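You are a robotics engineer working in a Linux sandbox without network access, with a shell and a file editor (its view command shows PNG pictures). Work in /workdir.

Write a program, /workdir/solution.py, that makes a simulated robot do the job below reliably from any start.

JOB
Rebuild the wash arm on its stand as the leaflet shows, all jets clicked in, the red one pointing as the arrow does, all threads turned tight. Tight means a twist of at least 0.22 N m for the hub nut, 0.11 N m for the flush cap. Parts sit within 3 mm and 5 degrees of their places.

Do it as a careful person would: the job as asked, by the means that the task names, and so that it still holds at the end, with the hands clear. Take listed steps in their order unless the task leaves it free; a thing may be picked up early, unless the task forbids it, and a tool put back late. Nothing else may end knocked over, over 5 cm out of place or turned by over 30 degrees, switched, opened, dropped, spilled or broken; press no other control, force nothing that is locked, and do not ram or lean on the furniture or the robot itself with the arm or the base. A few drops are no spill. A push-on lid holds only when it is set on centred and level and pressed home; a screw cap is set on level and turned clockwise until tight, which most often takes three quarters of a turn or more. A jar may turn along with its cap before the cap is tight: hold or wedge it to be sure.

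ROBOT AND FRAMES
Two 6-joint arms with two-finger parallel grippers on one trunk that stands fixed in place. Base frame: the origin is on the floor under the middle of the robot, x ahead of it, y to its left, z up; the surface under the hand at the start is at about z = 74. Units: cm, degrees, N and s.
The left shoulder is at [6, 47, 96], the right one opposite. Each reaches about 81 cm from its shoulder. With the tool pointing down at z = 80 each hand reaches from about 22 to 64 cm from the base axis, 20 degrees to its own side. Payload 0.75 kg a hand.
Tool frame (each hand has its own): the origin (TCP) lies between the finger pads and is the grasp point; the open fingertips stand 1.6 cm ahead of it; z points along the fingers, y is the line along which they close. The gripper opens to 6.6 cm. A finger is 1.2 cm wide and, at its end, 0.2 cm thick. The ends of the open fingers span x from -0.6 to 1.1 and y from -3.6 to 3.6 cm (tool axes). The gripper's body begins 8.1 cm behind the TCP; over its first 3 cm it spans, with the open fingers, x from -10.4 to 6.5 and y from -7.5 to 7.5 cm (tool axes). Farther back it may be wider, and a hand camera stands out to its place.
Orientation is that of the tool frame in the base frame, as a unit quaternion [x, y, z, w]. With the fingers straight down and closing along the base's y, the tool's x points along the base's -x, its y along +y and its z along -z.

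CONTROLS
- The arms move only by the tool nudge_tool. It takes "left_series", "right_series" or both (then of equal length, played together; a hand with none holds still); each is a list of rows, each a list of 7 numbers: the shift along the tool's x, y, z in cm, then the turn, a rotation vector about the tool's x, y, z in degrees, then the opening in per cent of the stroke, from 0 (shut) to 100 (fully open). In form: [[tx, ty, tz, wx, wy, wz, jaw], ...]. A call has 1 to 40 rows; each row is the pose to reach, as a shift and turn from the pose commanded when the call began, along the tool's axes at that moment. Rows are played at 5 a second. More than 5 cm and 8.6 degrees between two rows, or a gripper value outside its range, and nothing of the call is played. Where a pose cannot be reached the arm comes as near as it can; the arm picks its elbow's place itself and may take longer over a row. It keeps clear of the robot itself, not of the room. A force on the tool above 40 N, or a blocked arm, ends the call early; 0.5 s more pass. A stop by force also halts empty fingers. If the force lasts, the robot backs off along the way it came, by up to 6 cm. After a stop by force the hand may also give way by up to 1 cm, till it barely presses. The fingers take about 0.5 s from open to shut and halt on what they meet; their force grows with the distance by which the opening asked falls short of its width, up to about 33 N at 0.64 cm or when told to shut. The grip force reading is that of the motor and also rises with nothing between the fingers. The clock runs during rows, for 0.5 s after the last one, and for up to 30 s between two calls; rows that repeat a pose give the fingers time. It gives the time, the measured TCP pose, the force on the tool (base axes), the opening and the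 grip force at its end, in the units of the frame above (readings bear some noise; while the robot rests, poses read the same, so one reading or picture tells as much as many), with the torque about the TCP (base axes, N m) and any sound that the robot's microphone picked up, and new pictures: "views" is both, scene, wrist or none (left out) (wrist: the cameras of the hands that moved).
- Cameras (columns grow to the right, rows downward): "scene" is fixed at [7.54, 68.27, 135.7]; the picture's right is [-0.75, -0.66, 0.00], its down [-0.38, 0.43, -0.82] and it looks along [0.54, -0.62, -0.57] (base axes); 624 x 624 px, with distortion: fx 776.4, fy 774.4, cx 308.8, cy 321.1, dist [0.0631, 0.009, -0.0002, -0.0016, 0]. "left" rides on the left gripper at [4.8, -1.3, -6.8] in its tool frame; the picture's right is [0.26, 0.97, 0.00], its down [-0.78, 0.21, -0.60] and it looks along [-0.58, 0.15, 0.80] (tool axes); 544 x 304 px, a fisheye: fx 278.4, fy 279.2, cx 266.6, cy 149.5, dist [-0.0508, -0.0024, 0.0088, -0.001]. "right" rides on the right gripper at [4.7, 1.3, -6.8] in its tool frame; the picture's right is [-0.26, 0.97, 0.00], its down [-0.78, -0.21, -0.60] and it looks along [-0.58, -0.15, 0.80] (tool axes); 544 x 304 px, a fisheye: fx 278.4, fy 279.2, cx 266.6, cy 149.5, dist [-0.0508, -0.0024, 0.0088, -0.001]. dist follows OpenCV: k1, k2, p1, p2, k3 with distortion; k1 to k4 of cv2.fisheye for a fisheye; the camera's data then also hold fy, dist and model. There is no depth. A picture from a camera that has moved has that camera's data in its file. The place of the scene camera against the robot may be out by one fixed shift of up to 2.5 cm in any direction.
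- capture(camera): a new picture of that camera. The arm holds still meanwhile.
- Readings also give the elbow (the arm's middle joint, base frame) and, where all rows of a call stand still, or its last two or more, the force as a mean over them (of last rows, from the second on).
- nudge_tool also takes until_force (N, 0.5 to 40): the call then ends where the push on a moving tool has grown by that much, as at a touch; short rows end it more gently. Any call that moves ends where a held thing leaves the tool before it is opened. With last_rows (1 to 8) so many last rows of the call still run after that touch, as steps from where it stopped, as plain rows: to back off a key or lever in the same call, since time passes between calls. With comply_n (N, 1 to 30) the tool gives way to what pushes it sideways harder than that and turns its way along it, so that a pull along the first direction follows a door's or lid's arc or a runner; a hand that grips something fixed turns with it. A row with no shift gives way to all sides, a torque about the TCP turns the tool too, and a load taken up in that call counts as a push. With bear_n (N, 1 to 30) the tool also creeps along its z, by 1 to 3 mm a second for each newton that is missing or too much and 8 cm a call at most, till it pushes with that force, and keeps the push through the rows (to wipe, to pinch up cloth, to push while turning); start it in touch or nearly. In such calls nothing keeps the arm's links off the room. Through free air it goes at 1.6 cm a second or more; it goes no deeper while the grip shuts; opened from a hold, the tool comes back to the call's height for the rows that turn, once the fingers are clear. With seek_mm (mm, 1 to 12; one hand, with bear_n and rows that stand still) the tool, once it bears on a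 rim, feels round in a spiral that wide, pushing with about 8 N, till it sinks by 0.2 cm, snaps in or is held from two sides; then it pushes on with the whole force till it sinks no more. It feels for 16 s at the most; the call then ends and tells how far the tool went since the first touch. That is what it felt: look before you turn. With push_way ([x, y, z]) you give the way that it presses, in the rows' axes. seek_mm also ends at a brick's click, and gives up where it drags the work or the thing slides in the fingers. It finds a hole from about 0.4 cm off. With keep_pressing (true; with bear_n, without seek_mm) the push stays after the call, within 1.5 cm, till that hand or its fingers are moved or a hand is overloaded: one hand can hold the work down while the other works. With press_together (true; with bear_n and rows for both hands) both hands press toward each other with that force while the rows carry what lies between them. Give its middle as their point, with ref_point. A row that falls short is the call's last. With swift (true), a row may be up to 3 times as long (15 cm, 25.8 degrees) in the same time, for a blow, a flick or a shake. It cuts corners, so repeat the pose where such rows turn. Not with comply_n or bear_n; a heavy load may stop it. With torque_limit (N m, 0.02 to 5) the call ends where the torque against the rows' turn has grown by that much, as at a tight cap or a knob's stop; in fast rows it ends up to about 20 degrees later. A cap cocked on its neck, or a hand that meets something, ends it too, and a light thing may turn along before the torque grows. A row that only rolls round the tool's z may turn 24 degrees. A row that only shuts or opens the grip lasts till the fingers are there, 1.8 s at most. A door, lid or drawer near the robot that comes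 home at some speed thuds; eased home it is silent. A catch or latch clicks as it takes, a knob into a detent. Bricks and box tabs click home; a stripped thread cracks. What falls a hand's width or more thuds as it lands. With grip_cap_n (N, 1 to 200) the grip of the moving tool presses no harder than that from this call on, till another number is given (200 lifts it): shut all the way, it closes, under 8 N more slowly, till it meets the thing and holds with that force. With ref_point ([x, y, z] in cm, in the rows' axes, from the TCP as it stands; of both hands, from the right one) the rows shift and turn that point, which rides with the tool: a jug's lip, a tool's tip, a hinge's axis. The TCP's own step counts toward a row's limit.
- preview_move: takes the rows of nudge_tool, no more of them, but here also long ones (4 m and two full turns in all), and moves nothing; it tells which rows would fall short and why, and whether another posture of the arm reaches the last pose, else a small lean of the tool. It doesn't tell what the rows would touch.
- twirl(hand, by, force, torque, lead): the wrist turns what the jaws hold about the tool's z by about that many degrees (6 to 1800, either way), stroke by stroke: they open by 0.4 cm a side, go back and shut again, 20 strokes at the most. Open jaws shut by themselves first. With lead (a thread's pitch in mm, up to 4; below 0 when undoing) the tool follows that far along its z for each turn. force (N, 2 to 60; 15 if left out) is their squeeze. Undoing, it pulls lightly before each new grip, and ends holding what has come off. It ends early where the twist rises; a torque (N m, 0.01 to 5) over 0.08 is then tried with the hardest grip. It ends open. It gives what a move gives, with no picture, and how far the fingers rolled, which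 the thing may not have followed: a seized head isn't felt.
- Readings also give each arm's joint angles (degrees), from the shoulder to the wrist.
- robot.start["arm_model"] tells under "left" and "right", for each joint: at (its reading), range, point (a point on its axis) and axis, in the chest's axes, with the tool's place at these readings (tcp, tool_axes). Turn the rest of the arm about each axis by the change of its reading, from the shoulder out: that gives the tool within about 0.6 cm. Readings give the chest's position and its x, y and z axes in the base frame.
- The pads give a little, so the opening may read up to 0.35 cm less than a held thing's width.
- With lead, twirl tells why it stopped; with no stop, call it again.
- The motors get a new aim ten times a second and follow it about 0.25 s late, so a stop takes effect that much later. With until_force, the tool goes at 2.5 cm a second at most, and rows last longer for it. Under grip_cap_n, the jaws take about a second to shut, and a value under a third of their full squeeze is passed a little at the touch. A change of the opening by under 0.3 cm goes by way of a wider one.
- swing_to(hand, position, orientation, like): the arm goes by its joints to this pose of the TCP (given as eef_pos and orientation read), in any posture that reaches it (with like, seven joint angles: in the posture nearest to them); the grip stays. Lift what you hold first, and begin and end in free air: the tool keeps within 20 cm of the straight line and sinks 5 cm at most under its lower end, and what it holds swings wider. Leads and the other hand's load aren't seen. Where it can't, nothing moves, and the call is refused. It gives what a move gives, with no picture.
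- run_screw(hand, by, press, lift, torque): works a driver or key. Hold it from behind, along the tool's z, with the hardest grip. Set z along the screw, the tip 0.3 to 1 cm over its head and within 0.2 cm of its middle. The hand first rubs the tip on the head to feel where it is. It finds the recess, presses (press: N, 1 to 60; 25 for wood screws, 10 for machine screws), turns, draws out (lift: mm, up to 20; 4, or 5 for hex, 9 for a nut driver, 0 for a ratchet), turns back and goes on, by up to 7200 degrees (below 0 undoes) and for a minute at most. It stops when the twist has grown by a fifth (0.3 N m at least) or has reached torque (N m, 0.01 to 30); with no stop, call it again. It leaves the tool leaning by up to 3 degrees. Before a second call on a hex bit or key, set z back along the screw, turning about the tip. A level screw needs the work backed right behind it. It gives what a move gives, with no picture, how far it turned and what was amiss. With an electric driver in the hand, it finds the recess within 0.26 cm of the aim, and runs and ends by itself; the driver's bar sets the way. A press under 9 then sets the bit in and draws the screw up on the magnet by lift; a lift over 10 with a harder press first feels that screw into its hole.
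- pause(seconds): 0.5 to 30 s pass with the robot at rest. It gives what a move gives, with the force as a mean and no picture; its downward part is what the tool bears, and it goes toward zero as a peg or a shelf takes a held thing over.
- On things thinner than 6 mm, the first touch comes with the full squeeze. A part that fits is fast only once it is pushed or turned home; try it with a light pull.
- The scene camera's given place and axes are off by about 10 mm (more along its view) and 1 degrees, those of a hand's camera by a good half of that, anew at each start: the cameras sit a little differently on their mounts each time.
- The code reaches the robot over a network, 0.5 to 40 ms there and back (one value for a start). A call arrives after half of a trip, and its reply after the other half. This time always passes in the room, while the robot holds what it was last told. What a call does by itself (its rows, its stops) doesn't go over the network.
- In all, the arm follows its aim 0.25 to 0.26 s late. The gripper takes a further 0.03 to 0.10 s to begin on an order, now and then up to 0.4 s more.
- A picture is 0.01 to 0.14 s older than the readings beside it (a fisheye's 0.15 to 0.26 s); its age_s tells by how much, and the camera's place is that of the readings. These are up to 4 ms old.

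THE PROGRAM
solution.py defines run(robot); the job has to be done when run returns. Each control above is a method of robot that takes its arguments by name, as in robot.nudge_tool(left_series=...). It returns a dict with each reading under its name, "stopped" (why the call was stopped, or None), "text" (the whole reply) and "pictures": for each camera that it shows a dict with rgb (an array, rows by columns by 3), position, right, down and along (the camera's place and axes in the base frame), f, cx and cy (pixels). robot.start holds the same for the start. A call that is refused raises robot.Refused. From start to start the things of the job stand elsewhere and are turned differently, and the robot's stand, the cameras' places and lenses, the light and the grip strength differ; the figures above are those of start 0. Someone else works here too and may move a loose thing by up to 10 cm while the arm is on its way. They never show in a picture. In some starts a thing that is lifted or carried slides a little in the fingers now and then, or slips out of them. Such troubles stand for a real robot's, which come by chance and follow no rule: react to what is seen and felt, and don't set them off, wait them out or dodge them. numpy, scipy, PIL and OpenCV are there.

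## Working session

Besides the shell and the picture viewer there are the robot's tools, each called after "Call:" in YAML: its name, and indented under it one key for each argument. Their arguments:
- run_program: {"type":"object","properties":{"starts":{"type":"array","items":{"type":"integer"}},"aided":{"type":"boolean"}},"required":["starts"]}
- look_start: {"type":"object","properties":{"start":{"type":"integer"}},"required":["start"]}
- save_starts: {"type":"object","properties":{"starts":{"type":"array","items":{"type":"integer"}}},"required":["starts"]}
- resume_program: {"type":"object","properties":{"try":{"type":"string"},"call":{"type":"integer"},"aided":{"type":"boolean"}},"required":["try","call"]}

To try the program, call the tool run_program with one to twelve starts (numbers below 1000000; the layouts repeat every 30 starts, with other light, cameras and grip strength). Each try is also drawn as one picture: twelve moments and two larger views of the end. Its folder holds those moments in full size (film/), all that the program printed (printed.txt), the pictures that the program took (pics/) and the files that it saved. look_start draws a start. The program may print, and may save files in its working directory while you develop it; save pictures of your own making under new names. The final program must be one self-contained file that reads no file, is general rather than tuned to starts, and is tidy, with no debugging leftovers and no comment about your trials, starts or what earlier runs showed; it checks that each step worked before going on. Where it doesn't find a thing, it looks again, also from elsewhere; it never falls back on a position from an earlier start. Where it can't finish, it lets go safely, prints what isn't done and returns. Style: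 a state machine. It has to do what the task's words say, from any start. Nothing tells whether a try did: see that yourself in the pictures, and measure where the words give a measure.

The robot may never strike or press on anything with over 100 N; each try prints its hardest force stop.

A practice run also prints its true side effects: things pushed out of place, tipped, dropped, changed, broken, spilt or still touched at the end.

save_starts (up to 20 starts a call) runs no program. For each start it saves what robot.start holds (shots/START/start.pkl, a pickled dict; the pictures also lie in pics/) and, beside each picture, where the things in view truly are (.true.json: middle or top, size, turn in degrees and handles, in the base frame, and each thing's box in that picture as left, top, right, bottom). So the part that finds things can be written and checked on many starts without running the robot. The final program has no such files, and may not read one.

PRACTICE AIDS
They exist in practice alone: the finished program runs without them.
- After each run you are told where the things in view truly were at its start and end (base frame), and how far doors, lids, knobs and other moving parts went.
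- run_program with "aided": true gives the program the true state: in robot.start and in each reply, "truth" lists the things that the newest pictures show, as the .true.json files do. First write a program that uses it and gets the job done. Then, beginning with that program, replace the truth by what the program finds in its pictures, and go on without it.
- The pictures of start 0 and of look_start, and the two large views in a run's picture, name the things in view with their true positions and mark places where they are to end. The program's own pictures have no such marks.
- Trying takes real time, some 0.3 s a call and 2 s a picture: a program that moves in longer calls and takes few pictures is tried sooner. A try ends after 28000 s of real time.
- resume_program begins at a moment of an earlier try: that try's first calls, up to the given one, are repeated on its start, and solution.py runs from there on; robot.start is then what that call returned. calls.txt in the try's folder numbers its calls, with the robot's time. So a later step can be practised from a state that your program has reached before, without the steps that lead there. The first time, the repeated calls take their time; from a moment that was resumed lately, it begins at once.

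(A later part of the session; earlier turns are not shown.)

```bash
cd /workdir; sed -n 420,610p src/h_job.py; cat src/c_arm.py
```

```text
        self.carry(pose @ self.held.inverse() + Z * 3)
        self.see_held(arm.look())
        goal = pose @ self.held.inverse()
        arm.land(goal + Z * 0.4, 0.15, 2)
        arm.sink(goal + Z * -0.25)
        arm.relax()
        part.pose = pose
        self.release()
        arm.withdraw(5.0)
        if pose.tilt > 1:
            self.doubted.add(part)
        return self.choose

    # ---- states: fitting a part

    def insert(self):
        """Brings the held part over its seat, lines it up by sight and tries whether it enters."""
        arm, seat = self.arm, self.seat
        tool = fitting(arm, seat, self.stand.pose, self.held, self.others(self.part), arm.tool, math.inf)[1]
        if tool is None:
            raise Trouble(f"the {seat.kind.name} can't be fitted as it is held")
        self.spin = (self.stand.pose.inverse() @ tool @ self.held).yaw
        if seat.kind is WASH_ARM and abs(self.spin) > 90:
            self.move_stand(self.stand.pose @ flat(0, 0, 180, 0))
            self.spin = 0.0
        self.carry(self.tool_at(seat.entry + 4.0))
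        self.sight(0.6)
        arm.go(arm.reachable(self.tool_at(seat.entry + 2.0)))
        for away, aside in ASIDES:
            aside = turn(Z * arm.bearing(self.place())) @ [away, aside, 0]
            for _ in range(4):
                arm.land(self.tool_at(seat.entry + HOVER, aside), 0.05)
                self.sight(0.15)
                if norm((self.tool_at(seat.entry + HOVER, aside).place(self.held.p) - arm.tool.place(self.held.p))[:2]) < 0.07:
                    break
            arm.sink(self.tool_at(seat.entry - PECK, aside))
            if self.height() < seat.entry - PECK / 2:
                return self.screw if seat.kind in THREADS else self.click if seat.kind in (JET, DRIVE_JET) else self.lower
            self.feel_depth()
            arm.go(arm.reachable(self.tool_at(seat.entry + 1.5)), step=0.7)
            arm.resync()
        raise Trouble(f"the {seat.kind.name} doesn't go on")

    def feel_depth(self):
        """A part that meets its seat too early is farther from the camera than it seemed."""
        ray = self.held.p - camera_mount(self.arm.side, self.arm.errors).p
        early = np.clip(self.height() - self.seat.entry, 0, 0.3)
        if self.seat.kind is not WASH_ARM:
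            self.held = self.held + ray * early / max(-self.arm.tool.R[2] @ ray, 0.5 * norm(ray))

    def sight(self, slack):
        view = self.arm.look()
        self.check_held(view)
        self.see_stand([view], slack)

    def lower(self):
        """Slides the bush, the wash arm or the washer down the spindle, and rocks it where it catches."""
        arm, seat = self.arm, self.seat
        for rock in (0, 0, 2, -2, 4, -4):
            arm.go(self.tool_at(seat.height - 0.4).turned(turn(Z * rock), self.place()), step=0.4, relax=False)
            if self.height() < seat.height + 0.25:
                arm.relax()
                self.release()
                return self.check
        raise Trouble(f"the {seat.kind.name} sticks on the spindle")

    def click(self):
        """Presses the jet till it snaps in, and lets go while still pressing."""
        arm = self.arm
        for force in (5, 8, 11, 14, 18):
            arm.press(force)
            if arm.snapped:
                arm.press(4)
                arm.grip(2 * (GRIPS[self.part.kind].radius + 0.4))
                if arm.snapped:
                    self.held = None
                    return self.check
                self.grip()
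        raise Trouble(f"the {self.seat.kind.name} doesn't click in")

    def screw(self):
        """Turns the nut or the cap down, stroke by stroke, and tightens it."""
        arm, seat, thread = self.arm, self.seat, THREADS[self.seat.kind]
        arm.go(self.tool_at(seat.height + 0.2), step=0.3, relax=False)
        height, grip = self.height(), GRIPS[seat.kind]
        self.part.pose, self.held = arm.tool @ self.held, None
        arm.relax()

        def round_by(angle, lead):
            """Readings along a turn about the seat's axis, clockwise from above."""
            start = flat(*self.place()[:2], arm.tool.yaw, self.place(height)[2]) @ Pose((0, 0, 0), turn(Z * 180) @ DOWN)
            start = start @ Pose((-PAD_MIDDLE, 0, grip.beyond - FINGERTIP - grip.heights[0]))
            return [arm.joints(start.turned(turn(-Z * a), self.place()) + -Z * lead * a / 360)
                    for a in np.linspace(0, angle, 2 + int(abs(angle) / 7.9))[1:]]
        for _ in range(14):
            before = arm.q[5]
            stopped = arm.play([arm.pushing(q, -1.5 * Z) for q in round_by(ROLL_RANGE - before, thread.pitch)],
                               torque_limit=0.12)
            height = max(seat.height, height - thread.pitch * (arm.q[5] - before) / 360)
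            while stopped and arm.twist < thread.twist and arm.q[5] < ROLL_RANGE + 10:
                arm.run([arm.command + np.eye(6)[5] * np.clip(0.5 + 7 * (thread.twist - arm.twist), 1.0, 3.0)])
            tight = arm.twist >= thread.twist
            arm.relax()
            if tight:
                self.release()
                return self.check
            arm.grip(2 * (grip.radius + 0.7))
            arm.follow(round_by(-ROLL_RANGE - arm.q[5], 0.0))
            self.grip()
        raise Trouble(f"the {seat.kind.name} doesn't get tight")

    def sits(self, part, seat, views):
        """Whether the views show a part at home on its seat; where they show it off, its pose is noted."""
        off = self.see_on_seat(part, seat, views, [0.0])
        if off is None:
            self.doubted.add(part)
            return False
        part.pose = self.stand.pose @ flat(seat.x, 0, 0, seat.height) @ off
        askew = abs(off.yaw) if part.kind in (WASH_ARM, DRIVE_JET) else 0.0
        return norm(off.p[:2]) < 0.5 and off.p[2] < 0.32 and max(off.tilt, askew) < 3.5

    def check(self):
        """Draws the hand back and looks whether the part sits."""
        arm, part, seat = self.arm, self.part, self.seat
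        arm.withdraw(5.0)
        part.pose = self.stand.pose @ flat(seat.x, 0, 0, seat.height)
        views = [arm.look()]
        self.see_stand(views, 0.4)
        if not self.sits(part, seat, views):
            views = self.inspect(part.middle, 15)
            self.see_stand(views, 0.4)
            if not self.sits(part, seat, views):
                raise Trouble(f"the {part.kind.name} doesn't sit")
        self.doubted.discard(part)
        self.fitted[seat] = part
        self.move_stand(flat(*self.stand.pose.p[:2], self.stand.pose.yaw))
        return self.choose

    # ---- states: ending and setbacks

    def review(self):
        """Looks along the wash arm once more, whether its caps and jets are all still in place."""
        if self.stand in self.doubted:
            return self.look_again
        for side in (-1, 1):
            views = self.inspect(self.stand.pose.place([9.5 * side, 0, DECK]), 17, (-50, 0, 50))
            for self.seat, self.part in list(self.fitted.items()):
                if self.seat.x * side > 0:
                    self.see_stand(views, 0.3)
                    if not self.sits(self.part, self.seat, views):
                        del self.fitted[self.seat]
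                        raise Trouble(f"the {self.part.kind.name} no longer sits")
        return self.finish

    def finish(self):
        for arm in self.arms:
            arm.park()

    def recover(self):
        """Gets the hand clear. A part that is still held is set down; one that isn't is looked for."""
        arm = self.arm
        arm.relax()
        if self.held is not None:
            self.part.pose = arm.tool @ self.held
            if arm.width > 0.8:
                self.lift(max(1.2, TRAVEL_HEIGHT - arm.tool.p[2]))
                return self.put_down
            self.part.pose.p[2] = min(self.part.pose.p[2], TABLE + (self.seat.height if self.at_seat() else 0))
        self.held = None
        arm.grip(min(STROKE, max(arm.opening, arm.width + 1.0)))
        arm.withdraw(5.0)
        if self.part in self.loose(WASH_ARM, *PARTS):
            self.doubted.add(self.part)
        return self.choose if self.things else self.survey

    def give_up(self):
        """Lowers what is still held till it touches, lets go and draws the hand back."""
        arm = self.arm
        if self.held is not None:
            arm.play([arm.joints(arm.tool + Z * (TABLE - (arm.tool @ self.held).p[2]))], until_force=12)
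        arm.grip(min(STROKE, arm.width + 1.5))
        arm.withdraw(6.0)


def run(robot):
    Job(robot).run()


# ---------------------------------------------------------------- arm control

TRAVEL_HEIGHT = TABLE + 15.0


def downward(yaw, pitch=0.0, roll=0.0):
    """Fingers down, the camera looking toward yaw; with pitch the fingers lean that way too."""
    return turn(Z * yaw) @ turn(-Y * pitch) @ turn(X * roll) @ DOWN


def way_out(tool):
    """The direction nearest to straight up that doesn't move the fingers sideways."""
    up = Z - tool.R[:, 1] * tool.R[2, 1]
    return up / norm(up)


class Arm:
    """One arm, moved in the calibrated frame, with its joints' friction allowed for."""

    def __init__(self, robot, side):
        self.robot, self.side = robot, side
        self.forget()
        self.offset = REST_OFFSET.copy()
        self.snapped = False
        self.read(robot.start)
        self.command = self.q.copy()
        self.opening = self.width

    def forget(self):
        """Drops the calibration."""
        self.errors = np.zeros(len(ERROR_SPREAD))
        self.expected, self.sureness = self.errors.copy(), np.diag(ERROR_SPREAD ** -2.0)

    def read(self, reply):
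        def value(name):
            return reply[f"{self.side}_{name}"]
        self.q = backward(self.side, Pose(value("eef_pos"), Rotation.from_quat(value("orientation")).as_matrix()))
        self.width = value("gripper_width")
        self.twist = value("wrist_torque")[2]
        heard = "".join(line for line in reply["text"].splitlines() if line.startswith("heard"))
        if "snap" in heard or "pop" in heard:
            self.snapped = heard.rfind("snap") > heard.rfind("pop")

    @property
    def tool(self):
        return true_tool(self.side, self.errors, self.q)

    def distance(self, point):
        return norm((point - shoulder(self.side))[:2])

    def bearing(self, point):
        return heading(point - shoulder(self.side))

    def joints(self, tool):
        """The readings at which the tool really has this pose."""
        return self.corrected(tool, backward(self.side, tool))

    def corrected(self, tool, ideal):
        q = ideal - self.errors[ZERO]
        for _ in range(2):
            q = q + wrap(ideal - backward(self.side, true_tool(self.side, self.errors, q)))
        return q

    def leeway(self, tool):
        """How far the joints are from their limits at this pose; below 0 it is out of reach."""
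        q = backward(self.side, tool) - self.errors[ZERO]
        return float(np.minimum(q - JOINT_LOW, JOINT_HIGH - q).min())

    def play(self, commands, opening=None, **options):
        """Sends joint commands as rows. Gives the reason for a stop, if there was one."""
        if opening is not None:
            self.opening = opening
        jaw = min(100.0, 100.0 * self.opening / STROKE)
        path = [self.command]
        for q in commands:
            a, b = forward(self.side, path[-1])[0], forward(self.side, q)[0]
            rows = 1 + int(max(norm(a.p - b.p) / 4.5, norm(turn_of(a.R.T @ b.R)) / 8.1))
            path += list(np.linspace(path[-1], q, rows + 1)[1:])
        while len(path) > 1:
            origin = forward(self.side, path[0])[0].inverse()
            steps = [origin @ forward(self.side, q)[0] for q in path[1:41]]
            rows = [[round(float(v), 4) for v in (*s.p, *turn_of(s.R), jaw)] for s in steps]
            reply = self.robot.nudge_tool(**{f"{self.side}_series": rows}, **options)
            path = path[len(rows):]
            self.command = path[0]
            self.read(reply)
            if reply["stopped"] or "out of reach" in reply["text"]:
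                self.command = self.q.copy()
                return reply["stopped"] or "out of reach"
        return None

    def run(self, commands, opening=None):
        stopped = self.play(commands, opening)
        if stopped:
            raise Trouble(f"the {self.side} arm was stopped: {stopped}")

    def resync(self):
        """In free air the command lies within the joints' friction of the readings."""
        self.command = self.q + REST_OFFSET + np.clip(self.command - self.q - REST_OFFSET, -STICKING_BAND, STICKING_BAND)
        self.offset = (self.offset + REST_OFFSET) / 2

    def follow(self, path, opening=None, relax=True):
        """Goes through joint readings, leading each joint by its friction."""
        commands, last = [], self.q
        for q in path:
            commands.append(q + self.offset + SLIDING_BAND * np.clip((q - last) / 0.05, -1, 1))
            last = q
        self.run(commands + [commands[-1]] * 2 + [last + self.offset] * relax, opening)

    def line(self, start, goal, step):
        """Readings along a straight line of the TCP, the wrist's joints turning evenly."""
        a, b = backward(self.side, start), backward(self.side, goal)
        rows = 1 + int(max(norm(goal.p - start.p) / step, abs(b - a).max() / 6.5))
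        return [self.joints(Pose(start.p + (goal.p - start.p) * t, forward(self.side, a + (b - a) * t)[0].R))
                for t in np.arange(1, rows + 1) / rows]

    def go(self, *goals, opening=None, step=3.0, relax=True):
        path, start = [], self.tool
        for goal in goals:
            path += self.line(start, goal, step)
            start = goal
        self.follow(path, opening, relax)

    def reachable(self, tool):
        """The pose, drawn toward the shoulder as far as the arm's length demands."""
        inward = -turn(Z * self.bearing(tool.p))[:, 0]
        while backward(self.side, tool)[2] < JOINT_LOW[2] + 3:
            tool = tool + inward * 0.3
        return tool

    def travel(self, goal, opening=None, height=TRAVEL_HEIGHT):
        """Goes up, across and down to a pose in free air."""
        start = self.tool
        over = [self.reachable(t + Z * max(0.0, height - t.p[2])) for t in (start, goal)]
        self.go(*over, goal, opening=opening, step=4.0)
        self.resync()

    def descent(self, goal):
        """The readings at a pose, and the way that each joint turns as the tool sinks there."""
        q = self.joints(goal)
        way = np.where(self.joints(goal + -0.5 * Z) - q < -0.02, -1.0, 1.0)
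        return q, way, [q + self.offset + way * (SLIDING_BAND - RUN_UP * k) for k in (1, 1, 0.5, 0.2)]

    def land(self, goal, tolerance=0.08, tries=4):
        """Comes down exactly on a pose: each try has the same run-up and corrects the last one's error."""
        for attempt in range(tries):
            q, way, run_up = self.descent(goal)
            self.run(run_up + [q + self.offset + way * SLIDING_BAND] * 2)
            self.offset = self.offset + np.clip(q - self.q, -1, 1) * (0.35 if attempt else 0.7)
            miss = goal.p - self.tool.p
            if norm(miss[:2]) < tolerance and abs(miss[2]) < 1.8 * tolerance:
                break

    def sink(self, goal):
        """Goes on down from where it has landed; where it meets something, it leans on it lightly.

        Joints with too little to turn would stick, so they stand still and the others make up for them.
        """
        change = self.joints(goal) - self.q
        still = abs(change) < LEAST_TURN
        tool, points, axes = forward(self.side, self.q + change)
        slopes = np.radians(np.cross(axes, tool.place(Z * (FINGERTIP + 0.5)) - points))
        moving = slopes * ~still[:, None]
        change = change * ~still + np.linalg.solve(moving @ moving.T + 0.005 * np.eye(6), moving @ (change * still @ slopes))
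        lead = np.where(still, (self.command - self.q + self.offset) / 2, self.offset + np.sign(change) * SLIDING_BAND)
        shares = np.r_[np.linspace(0, 1, 3 + int(norm(goal.p - self.tool.p) / 1.0))[1:], 1]
        self.run([self.q + lead + change * share for share in shares])

    def pushing(self, q, force):
        """The command under which the tool pushes with a force at these readings."""
        tool, points, axes = forward(self.side, q)
        bend = np.degrees(np.cross(axes, tool.p - points) @ force / 100 / STIFFNESS)
        return q + self.offset + bend + np.clip(bend / 0.1, -1, 1) * SLIDING_BAND

    def press(self, force, rows=3):
        self.run([self.pushing(self.q, -force * Z)] * rows)

    def relax(self):
        """Takes off any push."""
        self.run([self.q + self.offset] * 2)

    def withdraw(self, rise=4.0):
        """Draws the fingers up, away from what lies between them."""
        self.go(self.reachable(self.tool + way_out(self.tool) * rise), step=1.0)
        self.resync()

    def grip(self, opening):
        self.run([self.command] * 3, opening)

    def look(self):
        self.read(self.robot.pause(seconds=0.5))
        return View(self, self.robot.capture(camera=self.side)["pictures"][self.side])

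    def park(self):
        home = Pose((29, 46 * SIGN[self.side], TABLE + 23), DOWN)
        if norm(self.tool.p - home.p) > 4:
            self.travel(home, STROKE, TRAVEL_HEIGHT + 3)
```

```bash
cd /workdir; cat src/g_plan.py
```

```text
# ---------------------------------------------------------------- planning

# A part's place in the stand's frame: the height of its underside there, and where it first meets its guide.
Seat = namedtuple("Seat", "kind carrier x height entry")
DECK, SPINDLE_TIP = 6.05, 9.35
SEATS = [Seat(BUSH, STAND, 0, 3.36, SPINDLE_TIP),
         Seat(WASH_ARM, STAND, 0, 4.18, SPINDLE_TIP),
         Seat(WASHER, STAND, 0, 7.05, SPINDLE_TIP),
         Seat(NUT, STAND, 0, 7.85, SPINDLE_TIP),
         *[Seat(CAP, WASH_ARM, x, DECK, 7.65) for x in (-STUD_X, STUD_X)],
         *[Seat(JET, WASH_ARM, x, 5.3, DECK) for x in HOLE_X[:-1]],
         Seat(DRIVE_JET, WASH_ARM, HOLE_X[-1], 5.3, DECK)]

# How a thing is gripped: heights on its axis, best first; how far the fingertips pass that point; its radius
# there; how far the hand may lean from its axis while fitting it; and the tilt from which it rights itself.
Grip = namedtuple("Grip", "heights beyond radius lean rights")
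GRIPS = {JET: Grip((1.45, 1.25, 1.7), 0.3, 0.77, 15, 0), DRIVE_JET: Grip((1.45, 1.2, 1.7, 0.9), 0.3, 0.77, 15, 0),
         CAP: Grip((1.1, 1.5), 0.5, 1.31, 0, 22), NUT: Grip((1.0, 1.4), 0.5, 1.62, 0, 30),
         WASHER: Grip((0.4, 0.5, 0.6), 0.2, 1.52, 20, 30), BUSH: Grip((1.8, 2.2), 0.5, 0.78, 5, 35),
         WASH_ARM: Grip((1.6, 2.2, 2.65), 0.6, 2.17, 35, 0), STAND: Grip((2.3, 2.6), 0.6, 1.96, 0, 0)}
LEANS = np.r_[0:41:5, 42.5, 45:81:5, 90, 105, 120, 130, 135, 137.5]
UPRIGHT_REACH, ROLL_RANGE, LEAST_GAP = 57.5, 150.0, 0.15
RISKY = 1000.0                  # the cost of a pose that is never planned, but may serve for a part already held
LEAFLET, WALL = 66.0, -58.0     # the hand is best kept short of this x and of this y

# A thread's pitch, and the twist to which it is tightened: the job's figure, plus friction and a margin.
Thread = namedtuple("Thread", "pitch twist")
THREADS = {NUT: Thread(0.15, 0.42), CAP: Thread(0.15, 0.28)}

# The gripper's body and the camera's housing, as boxes in the tool's frame.
HAND_BOXES = np.array([[(-10.4, -7.5, -20.0), (6.5, 7.5, -8.1)], [(2.5, -3.8, -9.0), (6.4, 3.8, -5.5)],
                       [(2.5, -3.8, -9.0), (7.8, 3.8, -7.2)]])
HAND_CORNERS = np.array([(box[i, 0], box[j, 1], box[k, 2]) for box in HAND_BOXES for i, j, k in np.ndindex(2, 2, 2)])

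# lean is the angle between the fingers and the thing's axis; held is the thing's pose in the tool's frame.
Grasp = namedtuple("Grasp", "arm tool held opening lean cost")


def lean_of(tool):
    return angle_between(tool.R[:, 2], -Z)


def over_counter(tool, opening):
    """How far the hand stays over the counter; the fingertips may all but touch it."""
    tips = np.vstack([finger_corners(opening, sign, FINGER[:, 0]).reshape(-1, 3) for sign in (1, -1)])
    return min(tool.place(tips)[:, 2].min() - TABLE + 0.33, tool.place(HAND_CORNERS)[:, 2].min() - TABLE - 0.3)


def clearance(tool, narrow, wide, points):
    """How far the hand stays from the points and the counter while its jaws are between two openings."""
    gap = over_counter(tool, wide)
    points = tool.local(points[abs(points[:, :2] - tool.p[:2]).max(1) < 20])
    if len(points):
        x, y, behind = points[:, 0], abs(points[:, 1]), FINGERTIP - points[:, 2]
        x0, x1, y0, y1 = (np.interp(behind, FINGER[:, 0], FINGER[:, k]) for k in range(1, 5))
        fingers = np.max([x0 - x, x - x1, narrow / 2 + y0 - y, y - wide / 2 - y1, -behind], 0)
        body = min(np.maximum(low - points, points - high).max(1).min() for low, high in HAND_BOXES)
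        gap = min(gap, (fingers - 0.04 * np.maximum(behind, 0)).min(), body - 0.4)
    return gap


def clearance_from_above(tool, narrow, wide, points):
    gap = clearance(tool, narrow, wide, points)
    if gap < LEAST_GAP:
        return gap
    return min(gap, *[clearance(tool + way_out(tool) * rise, narrow, wide, points) for rise in (1, 2.5, 5)])


def strain(arm, tool, rise):
    """What speaks against working at this pose and up to rise above it; infinite where the arm can't."""
    leeway = min(arm.leeway(tool), arm.leeway(tool + Z * rise) + 1.5)
    corners, palm = tool.place(HAND_CORNERS), tool.place([-2, 0, -8])
    from_trunk = min(corners[:, 0].min() - 10, tool.place(-HAND * Z)[0] - 17,
                     math.hypot(max(0.0, palm[0] - 9), max(0.0, palm[2] - 81)) - 15.5)
    if leeway < 1.5 or from_trunk < 0:
        return math.inf if leeway < -1 or from_trunk < -0.5 else RISKY - 50 * (min(leeway - 1.5, 0) + min(from_trunk, 0))
    stretch = norm(tool.place(-HAND * Z) + Z * rise - shoulder(arm.side))
    toward_leaflet = (corners[:, 0] - LEAFLET - 0.5 * (corners[:, 2] - TABLE)).max()
    return (0.7 * max(0.0, 10 - leeway) + 6 * max(0.0, 4 - leeway) + 2 * max(0.0, 4 - from_trunk)
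            + 10 * max(0.0, 2 - from_trunk) + 8 * max(0.0, stretch - 58.8)
            + 3 * max(0.0, toward_leaflet) + 4 * max(0.0, WALL - corners[:, 1].min()))


def overload(arm, tool):
    """By how many N m the wash arm at this pose is more than the shoulder lifts with ease."""
    return max(0.0, weight_torques(arm.side, backward(arm.side, tool))[0] + 0.03 * arm.distance(tool.p) - 10.9)


def crowding(gap):
    if gap < LEAST_GAP:
        return math.inf if gap < -0.2 else RISKY + 300 * (LEAST_GAP - gap)
    return 25 * max(0.0, 0.4 - gap) + 2 * max(0.0, 1.5 - gap)


def cloud_of(things):
    return np.vstack([thing.cloud for thing in things] + [np.zeros((0, 3))])


def grasps(arm, thing, others, leans, spins=range(0, 360, 10)):
    """The ways in which an arm can grip a thing with the given leans, best first."""
    grip, ideas = GRIPS[thing.kind], []
    for lean in leans:
        for spin in spins:
            R = thing.pose.R @ turn(Z * spin) @ turn(Y * lean) @ DOWN
            if -R[2, 2] > 0.6 and abs(R[2, 1]) < 0.55:
                for rank, height in enumerate(grip.heights):
                    tool = Pose(thing.pose.place(Z * height) - R @ [PAD_MIDDLE, 0, FINGERTIP - grip.beyond], R)
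                    cost = 0.25 * lean_of(tool) + 25 * abs(R[2, 1]) + 4 * rank + strain(arm, tool, 3.5)
                    if cost >= RISKY:
                        break
                    ideas.append((cost + (12 * overload(arm, tool) if thing.kind is WASH_ARM else 0), tool, lean, height))
    points, ready = cloud_of(others if ideas else []), []
    beyond = np.hypot(*thing.kind.cloud[:, :2].T) - grip.radius
    own = thing.cloud[(beyond > 0.15) | (beyond < -1.3)]
    for cost, tool, lean, height in sorted(ideas, key=lambda idea: idea[0]):
        while ready and ready[0].cost <= cost:
            yield ready.pop(0)
        for play in (0.85, 0.45):
            opening = 2 * (grip.radius + play)
            extra = crowding(clearance_from_above(tool, 2 * grip.radius, opening + 0.2, np.r_[points, own]))
            if extra < RISKY:
                grasp = Grasp(arm, tool, tool.inverse() @ thing.pose, opening, lean, cost + extra + 10 * (0.85 - play))
                ready = sorted(ready + [grasp], key=lambda g: g.cost)
                break
    yield from ready


def set_down(arm, kind, held, poses, others, rise, extra=lambda tool: 0.0, most=RISKY):
    """The best tool pose that puts a held thing at one of these poses, with its cost."""
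    tools = [pose @ held.inverse() for pose in poses]
    ideas = sorted([(strain(arm, tool, rise) + extra(tool), k) for k, tool in enumerate(tools)])
    best, points, width = (most, None), cloud_of(others), 2 * GRIPS[kind].radius
    for cost, k in ideas:
        if cost >= best[0]:
            break
        short = np.clip(0.2 - over_counter(tools[k], width + 1.0), 0, 0.5)
        cost += 40 * short + crowding(clearance_from_above(tools[k] + Z * short, width, width + 1.0, points))
        best = min(best, (cost, tools[k]), key=lambda option: option[0])
    return best


def seat_poses(seat, stand):
    """The poses that the leaflet allows a part on its seat."""
    spins = {DRIVE_JET: [0], WASH_ARM: [0, 180]}.get(seat.kind, range(0, 360, 10))
    return [stand @ flat(seat.x, 0, spin, seat.height) for spin in spins]


def swept(arm, start, goal):
    """Tool poses on the shortest turn between two poses; None where the arm can't follow them."""
    rotation = turn_of(goal.R @ start.R.T)
    steps = 1 + int(max(norm(rotation) / 20, norm(goal.p - start.p) / 8))
    path = [arm.reachable(Pose(start.p + (goal.p - start.p) * t, turn(rotation * t) @ start.R))
            for t in np.arange(steps + 1) / steps]
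    jumps = np.diff([backward(arm.side, tool) for tool in path], axis=0)
    return path if min(map(arm.leeway, path)) > 0 and abs(jumps).max() < 70 else None


def fitting(arm, seat, stand, held, others, start, most=RISKY):
    """The best tool pose in which a held part sits on its seat, with its cost."""
    rise = seat.entry - seat.height + 3.5

    def extra(tool):
        if seat.kind is WASH_ARM:
            return math.inf if swept(arm, start + Z * 10, tool + Z * 10) is None else 25 * overload(arm, tool)
        roll = backward(arm.side, tool)[5]
        return 0.1 * abs(roll + ROLL_RANGE) if seat.kind in THREADS else 0.02 * abs(roll - backward(arm.side, start)[5])
    return set_down(arm, seat.kind, held, seat_poses(seat, stand), others, rise, extra, most)


def plan_fit(arms, thing, seat, stand, others):
    """A grasp that takes a part straight to its seat, or None."""
    most, best = GRIPS[thing.kind].lean, (RISKY, None)
    place = stand.place([seat.x, 0, 0])
    for arm in arms:
        for size in LEANS[LEANS <= most]:
            if arm.distance(place) < 60 + 20 * math.sin(math.radians(size)) and size < best[0]:
                for grasp in itertools.islice(grasps(arm, thing, others, {size, -size}), 24):
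                    if size + grasp.cost >= best[0]:
                        break
                    cost = size + grasp.cost + fitting(arm, seat, stand, grasp.held, others, grasp.tool)[0]
                    best = min(best, (cost, grasp), key=lambda option: option[0])
    return best[1]


def free_spots(arms, taken_points, near, farther=0.0):
    """Bare places on the counter that one of these arms reaches upright, best first."""
    grid = np.stack(np.meshgrid(np.arange(28, 60, 1.5), np.arange(-46.5, 52, 1.5)), -1).reshape(-1, 2)
    gap = cKDTree(taken_points[:, :2]).query(grid)[0]
    reach = np.min([np.linalg.norm(grid - shoulder(arm.side)[:2], axis=1) for arm in arms], 0)
    cost = -np.minimum(gap, 7) + 0.3 * np.maximum(reach - 50, 0) + 0.06 * np.linalg.norm(grid - near[:2], axis=1)
    spots = []
    for k in np.argsort(cost):
        if gap[k] > 3.5 and 32 < reach[k] < UPRIGHT_REACH + farther and all(norm(grid[k] - spot) > 4 for spot in spots):
            spots.append(grid[k])
    return spots


def on_counter(kind, R):
    """The pose of a part with these axes that touches the counter under its middle, at the origin."""
    return Pose(-(R @ kind.middle) * [1, 1, 0] - Z * (kind.cloud @ R[2]).min(), R)


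def beds(arms, kind, spots, others):
    """Spots with headings at which a part that lies on its side can be gripped so as to stand it up, best first."""
    lying, headings, found = on_counter(kind, turn(Y * 90) @ turn(Z * 20)), range(0, 360, 12), []
    for spot in spots:
        costs = np.full((2, len(headings)), math.inf)
        for (way, (lean, spin)), (k, yaw), arm in itertools.product(enumerate(((-50, -20), (42.5, 160))),
                                                                    enumerate(headings), arms):
            if arm.distance(np.r_[spot, 0]) < 70:
                for grasp in itertools.islice(grasps(arm, Thing(kind, flat(*spot, yaw) @ lying), others, [lean], [spin]), 1):
                    costs[way, k] = min(costs[way, k], grasp.cost)
        costs = np.minimum(costs, 80)
        costs = (2 * costs + np.roll(costs, 1, 1) + np.roll(costs, -1, 1)).min(0) / 4
        found += [(costs[k], (*spot, headings[k])) for k in np.argsort(costs)[:3] if costs[k] < 60]
    return [bed for _, bed in sorted(found)]


def resting(kind, held, spot):
    """The poses in which a held part can be left at a spot: upright, or on its side if the spot has a heading."""
    if len(spot) == 2:
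        pointing = held.R[2]
        lean = angle_between(pointing, -Z)
        R = turn(turn_of(swing(pointing, -Z)) * np.clip(lean - 35, 0, GRIPS[kind].rights) / max(lean, 1.0))
        return [flat(*spot, yaw) @ on_counter(kind, R) for yaw in range(0, 360, 20)]
    across = np.cross(held.R[:, 2], Y)
    R = swing(held.R.T @ (across * -np.sign(across[2] + 1e-9) / norm(across)), Z)
    return [flat(*spot[:2], spot[2] - heading(R[:, 2])) @ on_counter(kind, R)]


def stowing(arm, kind, held, spots, others):
    """The best pose in which to leave a held part at one of the spots, with its cost."""
    best, rank = (RISKY, None), 0.0
    for spot in spots:
        poses = resting(kind, held, spot)
        lean = lean_of(poses[0] @ held.inverse())
        if lean > 55 or rank > min(8, best[0] - 0.3 * lean):
            break
        if arm.distance(poses[0].p) < 59.5 + 20 * math.sin(math.radians(lean)):
            cost, tool = set_down(arm, kind, held, poses, others, 3.5)
            if cost + rank + 0.3 * lean < best[0]:
                best = cost + rank + 0.3 * lean, tool @ held
            rank += 1.0 if len(spot) == 2 else 0.25
    return best


def plan_rest(arms, thing, spots, others):
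    """A grasp by which a part can be left at one of the spots, or None."""
    best, upright = (RISKY, None), all(len(spot) == 2 for spot in spots)
    sizes = LEANS[LEANS <= 50 + GRIPS[thing.kind].rights] if upright else LEANS[LEANS >= 40]
    for arm, size, sign in itertools.product(arms, sizes, (1, -1)):
        for grasp in itertools.islice(grasps(arm, thing, others, [sign * size]), 2 if size or sign > 0 else 0):
            if grasp.cost < best[0]:
                cost = grasp.cost + stowing(arm, thing.kind, grasp.held, spots, others)[0]
                best = min(best, (cost, grasp), key=lambda option: option[0])
    return best[1]


def viewpoint(arm, point, azimuth, distance, points):
    """A tool pose from which the camera looks at a point from about that side, or None."""
    ray = -camera_mount(arm.side).p
    ideas = []
    for aside, pitch, farther in itertools.product((0, -20, 20, -40, 40), (0, -12, 12, 25), (0, 4, 8)):
        R = downward(azimuth + aside, pitch)
        tool = Pose(point - R @ ray * ((distance + farther) / norm(ray) - 1), R)
        ideas.append((abs(aside) / 4 + abs(pitch) / 3 + farther + strain(arm, tool, 0), tool))
    return next((tool for cost, tool in sorted(ideas, key=lambda idea: idea[0])
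                 if cost < RISKY and clearance_from_above(tool, 0, STROKE, points) > 2), None)


def footprint(pose, length, width):
    """Points that cover a rectangle on the counter."""
    x, y = np.meshgrid(*[np.linspace(-half, half, 2 + int(half)) for half in (length, width)])
    return pose.place(np.c_[x.ravel(), y.ravel(), 0 * x.ravel()])


def plan_drag(arms, stand, seats, things):
    """The shift of the stand that brings the seats within reach, and the ground that it needs for that."""
    shifts = np.array(list(itertools.product(range(-32, 9), range(-20, 21), [0])), float)
    cost = 0.4 * np.linalg.norm(shifts, axis=1)
    for seat in seats:
        places = stand.pose.place([seat.x, 0, 0]) + shifts
        beyond = [np.linalg.norm((places - shoulder(arm.side))[:, :2], axis=1) - UPRIGHT_REACH for arm in arms]
        parts = [thing.middle for thing in things if thing.kind is seat.kind]
        own = beyond[np.argmin([sum(map(arm.distance, parts)) for arm in arms])]
        nearest, give = np.min(beyond, 0), min(6.5, 18 * math.sin(math.radians(GRIPS[seat.kind].lean)))
        cost += 4 * np.maximum(27.5 - places[:, 0], 0)
        by_other = np.where(nearest > give / 2, 500 if seat is seats[0] else 100, 500 if seat.kind is WASH_ARM else 8)
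        cost += np.where(own < give, 0.7 * np.maximum(own + 1.5, 0), by_other + np.maximum(nearest + 1.5, 0))
    plate, bar = footprint(stand.pose, 11, 4.5), footprint(stand.pose, 16, 1.6)
    cost += 1000 * (plate[:, 0].min() + shifts[:, 0] < COUNTER[0, 0])
    fixed = cKDTree(np.r_[cloud_of([thing for thing in things if thing.kind not in PARTS])[:, :2], [(0, 0)]])
    least_gap = min(1.5, fixed.query(plate[:, :2])[0].min() - 0.2)
    best = (math.inf, None, None)
    for k in np.argsort(cost):
        if cost[k] >= best[0]:
            break
        total, ground = cost[k], bar + shifts[k]
        if shifts[k].any():
            path = np.vstack([plate + shifts[k] * t for t in np.linspace(0, 1, 2 + int(norm(shifts[k]) / 1.5))])
            gap = fixed.query(path[:, :2], distance_upper_bound=3)[0].min()
            total, ground = total + 3 + (2000 if gap < least_gap else 3 * max(0.0, 2.5 - gap)), np.r_[ground, path]
        best = min(best, (total + 8 * len(in_the_way(things, ground)), shifts[k], ground), key=lambda option: option[0])
    return best[1:]


def plan_haul(arms, stand, grip_on, shift, others):
    """A grasp by which the stand can be drawn along the shift, or as much of it as can be; or None."""
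    points = cloud_of([thing for thing in others if abs(stand.pose.local(thing.middle)[1]) > 2])
    for share in (1.0, 0.7, 0.4):
        best = (RISKY, None)
        for arm, size in itertools.product(arms, LEANS[LEANS <= 45]):
            for grasp in itertools.islice(grasps(arm, grip_on, others, {size, -size}), 6):
                if grasp.cost < best[0]:
                    path = [grasp.tool + shift * t for t in np.linspace(0, share, 6)[1:]]
                    cost = grasp.cost + max(strain(arm, tool, 3.5) + crowding(clearance(tool, 0, STROKE, points) - 0.5)
                                            for tool in path)
                    best = min(best, (cost, grasp), key=lambda option: option[0])
        if best[1]:
            return best[1], shift * share
    return None, shift


def in_the_way(things, ground):
    return [thing for thing in things
            if thing.kind in PARTS and np.hypot(*(ground - thing.middle)[:, :2].T).min() < 2.0 + thing.kind.radius]
```

```bash
cd /workdir; cat src/a_base.py | sed -n 1,173p; cat devjob.py; cat t34.py; cat s.sh
```

```text
"""Rebuilds the wash arm on its stand, in the order of the leaflet.

The hand cameras survey the counter, and the same pictures calibrate both arms. Things are
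located by fitting the outlines of their shapes to the edges in the pictures. A state machine
then brings the stand within reach and fits one part after the other. Units: cm, degrees, N, s.
"""
import itertools
import math
from collections import Counter, namedtuple

import cv2
import numpy as np
from scipy import ndimage
from scipy.linalg import block_diag
from scipy.spatial import cKDTree
from scipy.spatial.transform import Rotation

# ---------------------------------------------------------------- geometry

X, Y, Z = np.eye(3)
TABLE = 74.0
DOWN = np.diag([-1.0, 1.0, -1.0])


class Trouble(Exception):
    """A step has not worked; the state machine looks again and retries."""


def norm(v):
    return float(np.linalg.norm(v))


def turn(vector):
    """Rotation matrix of a rotation vector."""
    return cv2.Rodrigues(np.radians(np.asarray(vector, float)))[0]


def turn_of(matrix):
    """Rotation vector of a rotation matrix."""
    return np.degrees(cv2.Rodrigues(np.ascontiguousarray(matrix))[0].ravel())


def wrap(angle):
    return (angle + 180.0) % 360.0 - 180.0


def heading(v):
    return math.degrees(math.atan2(v[1], v[0]))


def angle_between(a, b):
    return math.degrees(math.acos(min(1.0, max(-1.0, float(a @ b)))))


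def swing(a, b):
    """The shortest rotation that takes the direction a to the direction b."""
    axis = np.cross(a, b)
    return turn(axis / max(norm(axis), 1e-9) * angle_between(a, b))


class Pose:
    """A frame: its origin p and its axes, the columns of R."""

    def __init__(self, p=(0, 0, 0), R=None):
        self.p = np.array(p, float)
        self.R = np.eye(3) if R is None else R

    def __matmul__(self, other):
        return Pose(self.p + self.R @ other.p, self.R @ other.R)

    def __add__(self, shift):
        return Pose(self.p + shift, self.R)

    def inverse(self):
        return Pose(-self.p @ self.R, self.R.T)

    def place(self, points):
        return np.asarray(points) @ self.R.T + self.p

    def local(self, points):
        return (np.asarray(points) - self.p) @ self.R

    def turned(self, R, about):
        return Pose(about + R @ (self.p - about), R @ self.R)

    @property
    def yaw(self):
        return heading(self.R[:, 0])

    @property
    def tilt(self):
        return angle_between(self.R[:, 2], Z)


def flat(x, y, yaw=0.0, z=TABLE):
    return Pose((x, y, z), turn(Z * yaw))


# ---------------------------------------------------------------- arm model

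SIGN = {"left": 1.0, "right": -1.0}
UPPER_ARM, FOREARM, HAND = np.array([5.955, 0.0, 30.0]), 30.0, 19.97
JOINT_AXES = (Z, Y, Y, Z, Y, Z)
JOINT_LOW = np.array([-170.0, -95.0, 22.0, -100.0, 18.0, -168.0])
JOINT_HIGH = np.array([170.0, 68.0, 160.0, 100.0, 118.0, 168.0])
STIFFNESS = np.array([43.0, 265.0, 227.0, 10.0, 37.0, 10.0])    # N m per radian
REST_OFFSET = np.array([0.0, -0.9, 0.0, 0.0, -0.4, 0.0])        # command less reading, mid-friction
SLIDING_BAND = np.array([0.07, 0.9, 0.3, 0.05, 0.1, 0.1])
STICKING_BAND = np.array([0.3, 1.3, 1.0, 0.5, 0.7, 0.5])
RUN_UP = np.array([0.6, 2.6, 1.6, 1.0, 1.2, 1.0])
LEAST_TURN = np.array([0.22, 0.0, 1.0, 0.4, 0.0, 0.4])
STROKE = 6.6

# An arm's errors: joint zeros, joint flex, place of the shoulder, place of the camera.
ZERO, FLEX, BASE_TURN, BASE_SHIFT, EYE_SHIFT, EYE_TURN = (
    slice(0, 6), slice(6, 10), slice(10, 13), slice(13, 16), slice(16, 19), slice(19, 22))
ERROR_SPREAD = np.array([1, 0.6, 0.6, 3, 2, 3] + [0.05, 0.1, 0.4, 0.5] + [0.35] * 3 + [0.4] * 3
                        + [0.55] * 3 + [0.4] * 3)


def shoulder(side):
    return np.array([6.0, 47.0 * SIGN[side], 96.0])


def forward(side, q):
    """The tool's pose, and a point and the direction of each joint's axis."""
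    p, R, points, axes = shoulder(side), np.eye(3), [], []
    for angle, axis, link in zip(q, JOINT_AXES, (0 * Z, UPPER_ARM, FOREARM * Z, 0 * Z, 0 * Z, HAND * Z)):
        R = R @ turn(axis * angle)
        points.append(p)
        axes.append(R @ axis)
        p = p + R @ link
    return Pose(p, R), np.array(points), np.array(axes)


def backward(side, tool):
    """Joint angles for a tool pose; the arm is stretched out where the pose is too far."""
    wrist = tool.p - tool.R[:, 2] * HAND - shoulder(side)
    upper, offset = norm(UPPER_ARM), math.atan2(UPPER_ARM[0], UPPER_ARM[2])
    cosine = min(1.0, max(-1.0, (wrist @ wrist - upper ** 2 - FOREARM ** 2) / (2 * upper * FOREARM)))
    bend = math.acos(cosine)
    lean = (math.atan2(math.hypot(wrist[0], wrist[1]), wrist[2])
            - math.atan2(FOREARM * math.sin(bend), upper + FOREARM * cosine))
    M = (turn(Z * heading(wrist)) @ turn(Y * math.degrees(lean + bend))).T @ tool.R
    return np.degrees([math.atan2(wrist[1], wrist[0]), lean - offset, bend + offset,
                       math.atan2(M[1, 2], M[0, 2]), math.acos(min(1.0, M[2, 2])),
                       math.atan2(M[2, 1], -M[2, 0])])


def weight_torques(side, q):
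    """Torques of the links' weight on the shoulder, the elbow and the first two wrist joints."""
    tool, points, axes = forward(side, q)
    centres = np.array([points[1:3].mean(0), points[2:4].mean(0), points[4] + tool.R[:, 2] * 7])
    loads = np.array([[0.8, 0.7, 0.9], [0, 0.7, 0.9], [0, 0, 0.9], [0, 0, 0.9]]) * 0.098
    levers = loads @ centres - loads.sum(1)[:, None] * points[1:5]
    return levers[:, 0] * axes[1:5, 1] - levers[:, 1] * axes[1:5, 0]


def camera_mount(side, errors=None):
    """The hand camera in the tool's frame."""
    s = -SIGN[side]
    u, _, v = np.linalg.svd([[-0.2555 * s, -0.776, -0.5767], [0.9668, -0.205 * s, -0.1523 * s],
                             [0.0, -0.5965, 0.8026]])
    mount = Pose((4.79, 1.25 * s, -6.79), u @ v)
    if errors is None:
        return mount
    return Pose(mount.p + errors[EYE_SHIFT], turn(errors[EYE_TURN]) @ mount.R)


def true_tool(side, errors, q):
    """Where the tool really is at these joint readings."""
    q = q + errors[ZERO] + np.r_[0, errors[FLEX] * weight_torques(side, q), 0]
    return forward(side, q)[0].turned(turn(errors[BASE_TURN]), shoulder(side)) + errors[BASE_SHIFT]
"""dev only: traced job with snapshots"""
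import sys, os, io, pickle, time, numpy as np, cv2
sys.path.insert(0,'/workdir')
import main as M
from dev import wrapped
np.set_printoptions(precision=2,suppress=True,linewidth=200)
KINDS={k.name:k for k in (*M.PARTS,M.WASH_ARM,M.STAND,*M.BOARDS)}
class P(pickle.Pickler):
    def persistent_id(s,o):
        if isinstance(o,M.Kind): return o.name
        if o is s.robot: return 'robot'
        if isinstance(o,M.Seat): return M.SEATS.index(o)
class U(pickle.Unpickler):
    def persistent_load(s,i): return s.robot if i=='robot' else M.SEATS[i] if isinstance(i,int) else KINDS[i]
def drawn(v,T,s=2,gam=.8,scene=None):
    im=cv2.resize((255*(v.rgb/255.)**gam).astype(np.uint8),None,fx=s,fy=s,interpolation=cv2.INTER_CUBIC)
    for t in T:
        for e in M.traces(t,[v],scene or T):
            for a,w in zip(e.pixels,e.weights): cv2.circle(im,tuple(np.round(((a+.5)*s-.5)*8).astype(int)),7,(255,0,255) if w==1 else (0,255,255),-1,cv2.LINE_AA,3)
    return im
LAST={}
def spy(name):
    f=getattr(M,name)
    def g(*a,**k):
        LAST[name]=r=f(*a,**k); return r
    setattr(M,name,g)
spy('refit'); spy('merit')
def armspy(name):
    f=getattr(M.Arm,name)
    def g(s,*a,**k):
        n=s.robot.n; r=f(s,*a,**k)
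        if name=='land': print('    land n%d miss'%(s.robot.n-n),a[0].p-s.tool.p)
        if name=='sink': print('    sink miss',a[0].p-s.tool.p)
        if name=='press': print('    press',a[0],s.tool.p,s.snapped)
        if name=='grip': print('    grip %.2f -> %.2f'%(a[0],s.width),s.tool.p,'snap'*s.snapped)
        if name=='play' and (r or k): print('    play',k,r,'q6 %.0f Tz %.2f w %.2f'%(s.q[5],s.twist,s.width),s.tool.p)
        elif name=='play' and len(a[0])==1: print('    step q6 %.1f Tz %.2f w %.2f'%(s.q[5],s.twist,s.width))
        return r
    setattr(M.Arm,name,g)
for n in ('land','sink','press','grip','play'): armspy(n)
class DevJob(M.Job):
    PICS=True
    def pic(s,v,name,T):
        if not s.PICS: return
        os.makedirs('dbg',exist_ok=True); cv2.imwrite('dbg/%04d_%s.jpg'%(s.robot.n,name),drawn(v,T,scene=s.things)[...,::-1],[1,88])
    def step(s,state):
        os.makedirs('snap',exist_ok=True); f=f'snap/{s.robot.n}.pkl'
        if not os.path.exists(f):
            p=P(open(f,'wb')); p.robot=s.robot; p.dump((s,state.__name__)); open('snap/index','a').write(' '.join(map(str,[s.robot.n,*key(getattr(s.robot,'last',None) or s.robot.start)]))+'\n')
        t=time.process_time(); name=state.__name__
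        print('[%d t=%s] %s %s %.1f'%(s.robot.n,s.robot.now,name,s.seat.kind.name,s.seat.x),s.arm.side[0],time.strftime('%H:%M:%S'))
        if name in STOP or (STOP_AT and s.seat is M.SEATS[STOP_AT]): return None
        r=super().step(state)
        if name in('survey','search','look_again'):
            for x in s.things if name!='look_again' else [s.stand]+[s.part]*(s.part is not None): print('   ',x.kind.name,x.middle,'tilt %.0f yaw %.0f'%(x.pose.tilt,x.pose.yaw),'%.2f'%getattr(x,'score',0))
        if r and r.__name__ in('pick','drag'):
            g=s.grasp
            if r.__name__=='pick': print('    plan',g.arm.side,s.part.kind.name,s.part.middle,'tilt %.0f lean %.0f cost %.1f open %.1f'%(s.part.pose.tilt,g.lean,g.cost,g.opening),'q',M.backward(g.arm.side,g.tool).round(),s.purpose.__name__,len(s.spots[0]) if s.spots else '','cpu %.1f'%(time.process_time()-t))
            else: print('    shift',s.shift)
        return r
    def inspect(s,*a,**k):
        V=super().inspect(*a,**k)
        for v in V: s.robot.n+=0
        print('    inspect',len(V)); return V
    def see_stand(s,views,slack):
        b=s.place(M.DECK); y=s.stand.pose.yaw
        try: super().see_stand(views,slack)
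        finally:
            print('    #%d stand %.2f d'%(s.robot.n,LAST['refit']),s.place(M.DECK)-b,'z %.2f dyaw %.1f tilt %.1f'%(s.place(M.DECK)[2]-M.DECK,M.wrap(s.stand.pose.yaw-y),s.stand.pose.tilt)); s.pic(views[0],'stand',[s.stand,*s.fitted.values()]+[s.part]*(s.held is not None))
    def see_part(s,view):
        b=s.part.middle
        try: super().see_part(view)
        finally:
            print('    #%d part %.2f/%.2f d'%(s.robot.n,LAST['refit'],LAST['merit']),s.part.middle-b,'tilt %.1f'%s.part.pose.tilt); s.pic(view,'part',[s.part])
    def see_held(s,view,*a):
        b=s.held
        try: return super().see_held(view,*a)
        finally:
            print('    #%d held %.2f'%(s.robot.n,M.support(s.part,[view],s.things)),s.held.p,'d',s.held.p-b.p,M.turn_of(s.held.R@b.R.T).round(1)); s.pic(view,'held',[s.part])
    def see_on_seat(s,part,seat,views,h):
        r=super().see_on_seat(part,seat,views,h); print('    #%d on seat'%s.robot.n,seat.kind.name,seat.x,'%.2f'%LAST['merit'],r and r.p,r and 'tilt %.1f yaw %.1f'%(r.tilt,r.yaw)); return r
def key(r):
    if 'left_eef_pos' in r: return np.r_[r['left_eef_pos'],r['right_eef_pos'],r['left_gripper_width'],r['right_gripper_width'],r['time']/100]
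    p=list(r['pictures'].values())[0]; return np.r_[p['position'],p['along'],p['rgb'][::8,::8].mean((0,1))/100]
STOP=(); STOP_AT=0
def load(path,robot):
    u=U(open(path,'rb')); u.robot=robot; return u.load()
@wrapped
def run(robot):
    if robot.start.get('time')==0:
        job=DevJob(robot); state=job.survey
    else:
        import glob
        k=key(robot.start); L=[(np.abs(np.array(l.split()[1:],float)-k).sum(),-i,f[:-5]+l.split()[0]+'.pkl') for i,f in enumerate(sorted(glob.glob('/workdir/runs/*/snap/index'))) for l in open(f)]
        d,_,path=min(L); print('resume',path,d); assert d<6; robot.n=int(os.path.basename(path)[:-4]); job,name=load(path,robot); state=getattr(job,name)
        for a in job.arms: c=a.command-a.q; a.read(robot.start); a.command=a.q+c
    while state: state=job.step(state)
def resumed(robot):
    import glob
    k=key(robot.start); L=[(np.abs(np.array(l.split()[1:],float)-k).sum(),-i,f[:-5]+l.split()[0]+'.pkl') for i,f in enumerate(sorted(glob.glob('/workdir/runs/*/snap/index'))) for l in open(f)]
    d,_,path=min(L); print('resume',path,d); assert d<6; robot.n=int(os.path.basename(path)[:-4]); job,name=load(path,robot)
    for a in job.arms: c=a.command-a.q; a.read(robot.start); a.command=a.q+c
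    return job,getattr(job,name)
import sys,re,numpy as np, main as M, devjob as DJ
from off import logof
np.set_printoptions(precision=2,suppress=True,linewidth=220)
for run in sys.argv[1:]:
    L=logof(run); S=[(int(m[1]),m[2]) for m in re.finditer(r'^\[(\d+) t=\S+\] (\w+)',open(f'runs/{run}/out.txt').read(),re.M)]; first=min(int(l.split()[0]) for l in open(f'runs/{run}/snap/index'))
    for a,b in zip(S,S[1:]):
        if a[1]=='click' and b[1]=='check':
            J,_=DJ.load(f'runs/{run}/snap/{a[0]}.pkl',None); arm=J.arm; T=[]; n=b[0]-first
            for i in (a[0]-first,n-1,n,n+1): arm.read(L[i][2]); T.append(arm.tool)
            t=T[1]; pop='pop' in L[n+1][2]['text']; F=[np.array(L[i][2][arm.side+'_wrist_force']) for i in (n-1,n)]
            jet=t.local(J.place(6.8))
            print(run[-3:],'%5.1f'%J.seat.x,'POP' if pop else '   ','lean %2.0f'%M.lean_of(t),'y|bar %.1f'%abs(t.R[:,1]@J.stand.pose.R[:,0]),'y|rad %.1f'%(t.R[:,1]@M.turn(M.Z*arm.bearing(t.p))[:,0]),'seat',jet,'rel',t.local(T[2].p),'up',t.local(T[3].p),'tips %.2f'%(T[2].place([.25,0,1.6])[2]-J.place(6.05)[2]),'F',F[0]@t.R,F[1]@t.R,L[n][2][arm.side+'_gripper_width'])
#!/bin/bash
# s.sh runprefix : troubles and milestones
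for d in /workdir/runs/$1*; do echo "== $d"; grep -n "^[a-zA-Z]\|heard: [^s]\|Error\|\] check\|\] drag" $d/out.txt | awk '/\] check|\] drag/{gsub(/[0-9]*:\[/,""); printf "%s:%s%s ",$1,substr($3,1,1),substr($4,1,5); n=1; next} {if(n)print ""; n=0; print substr($0,1,150)}'; done
```

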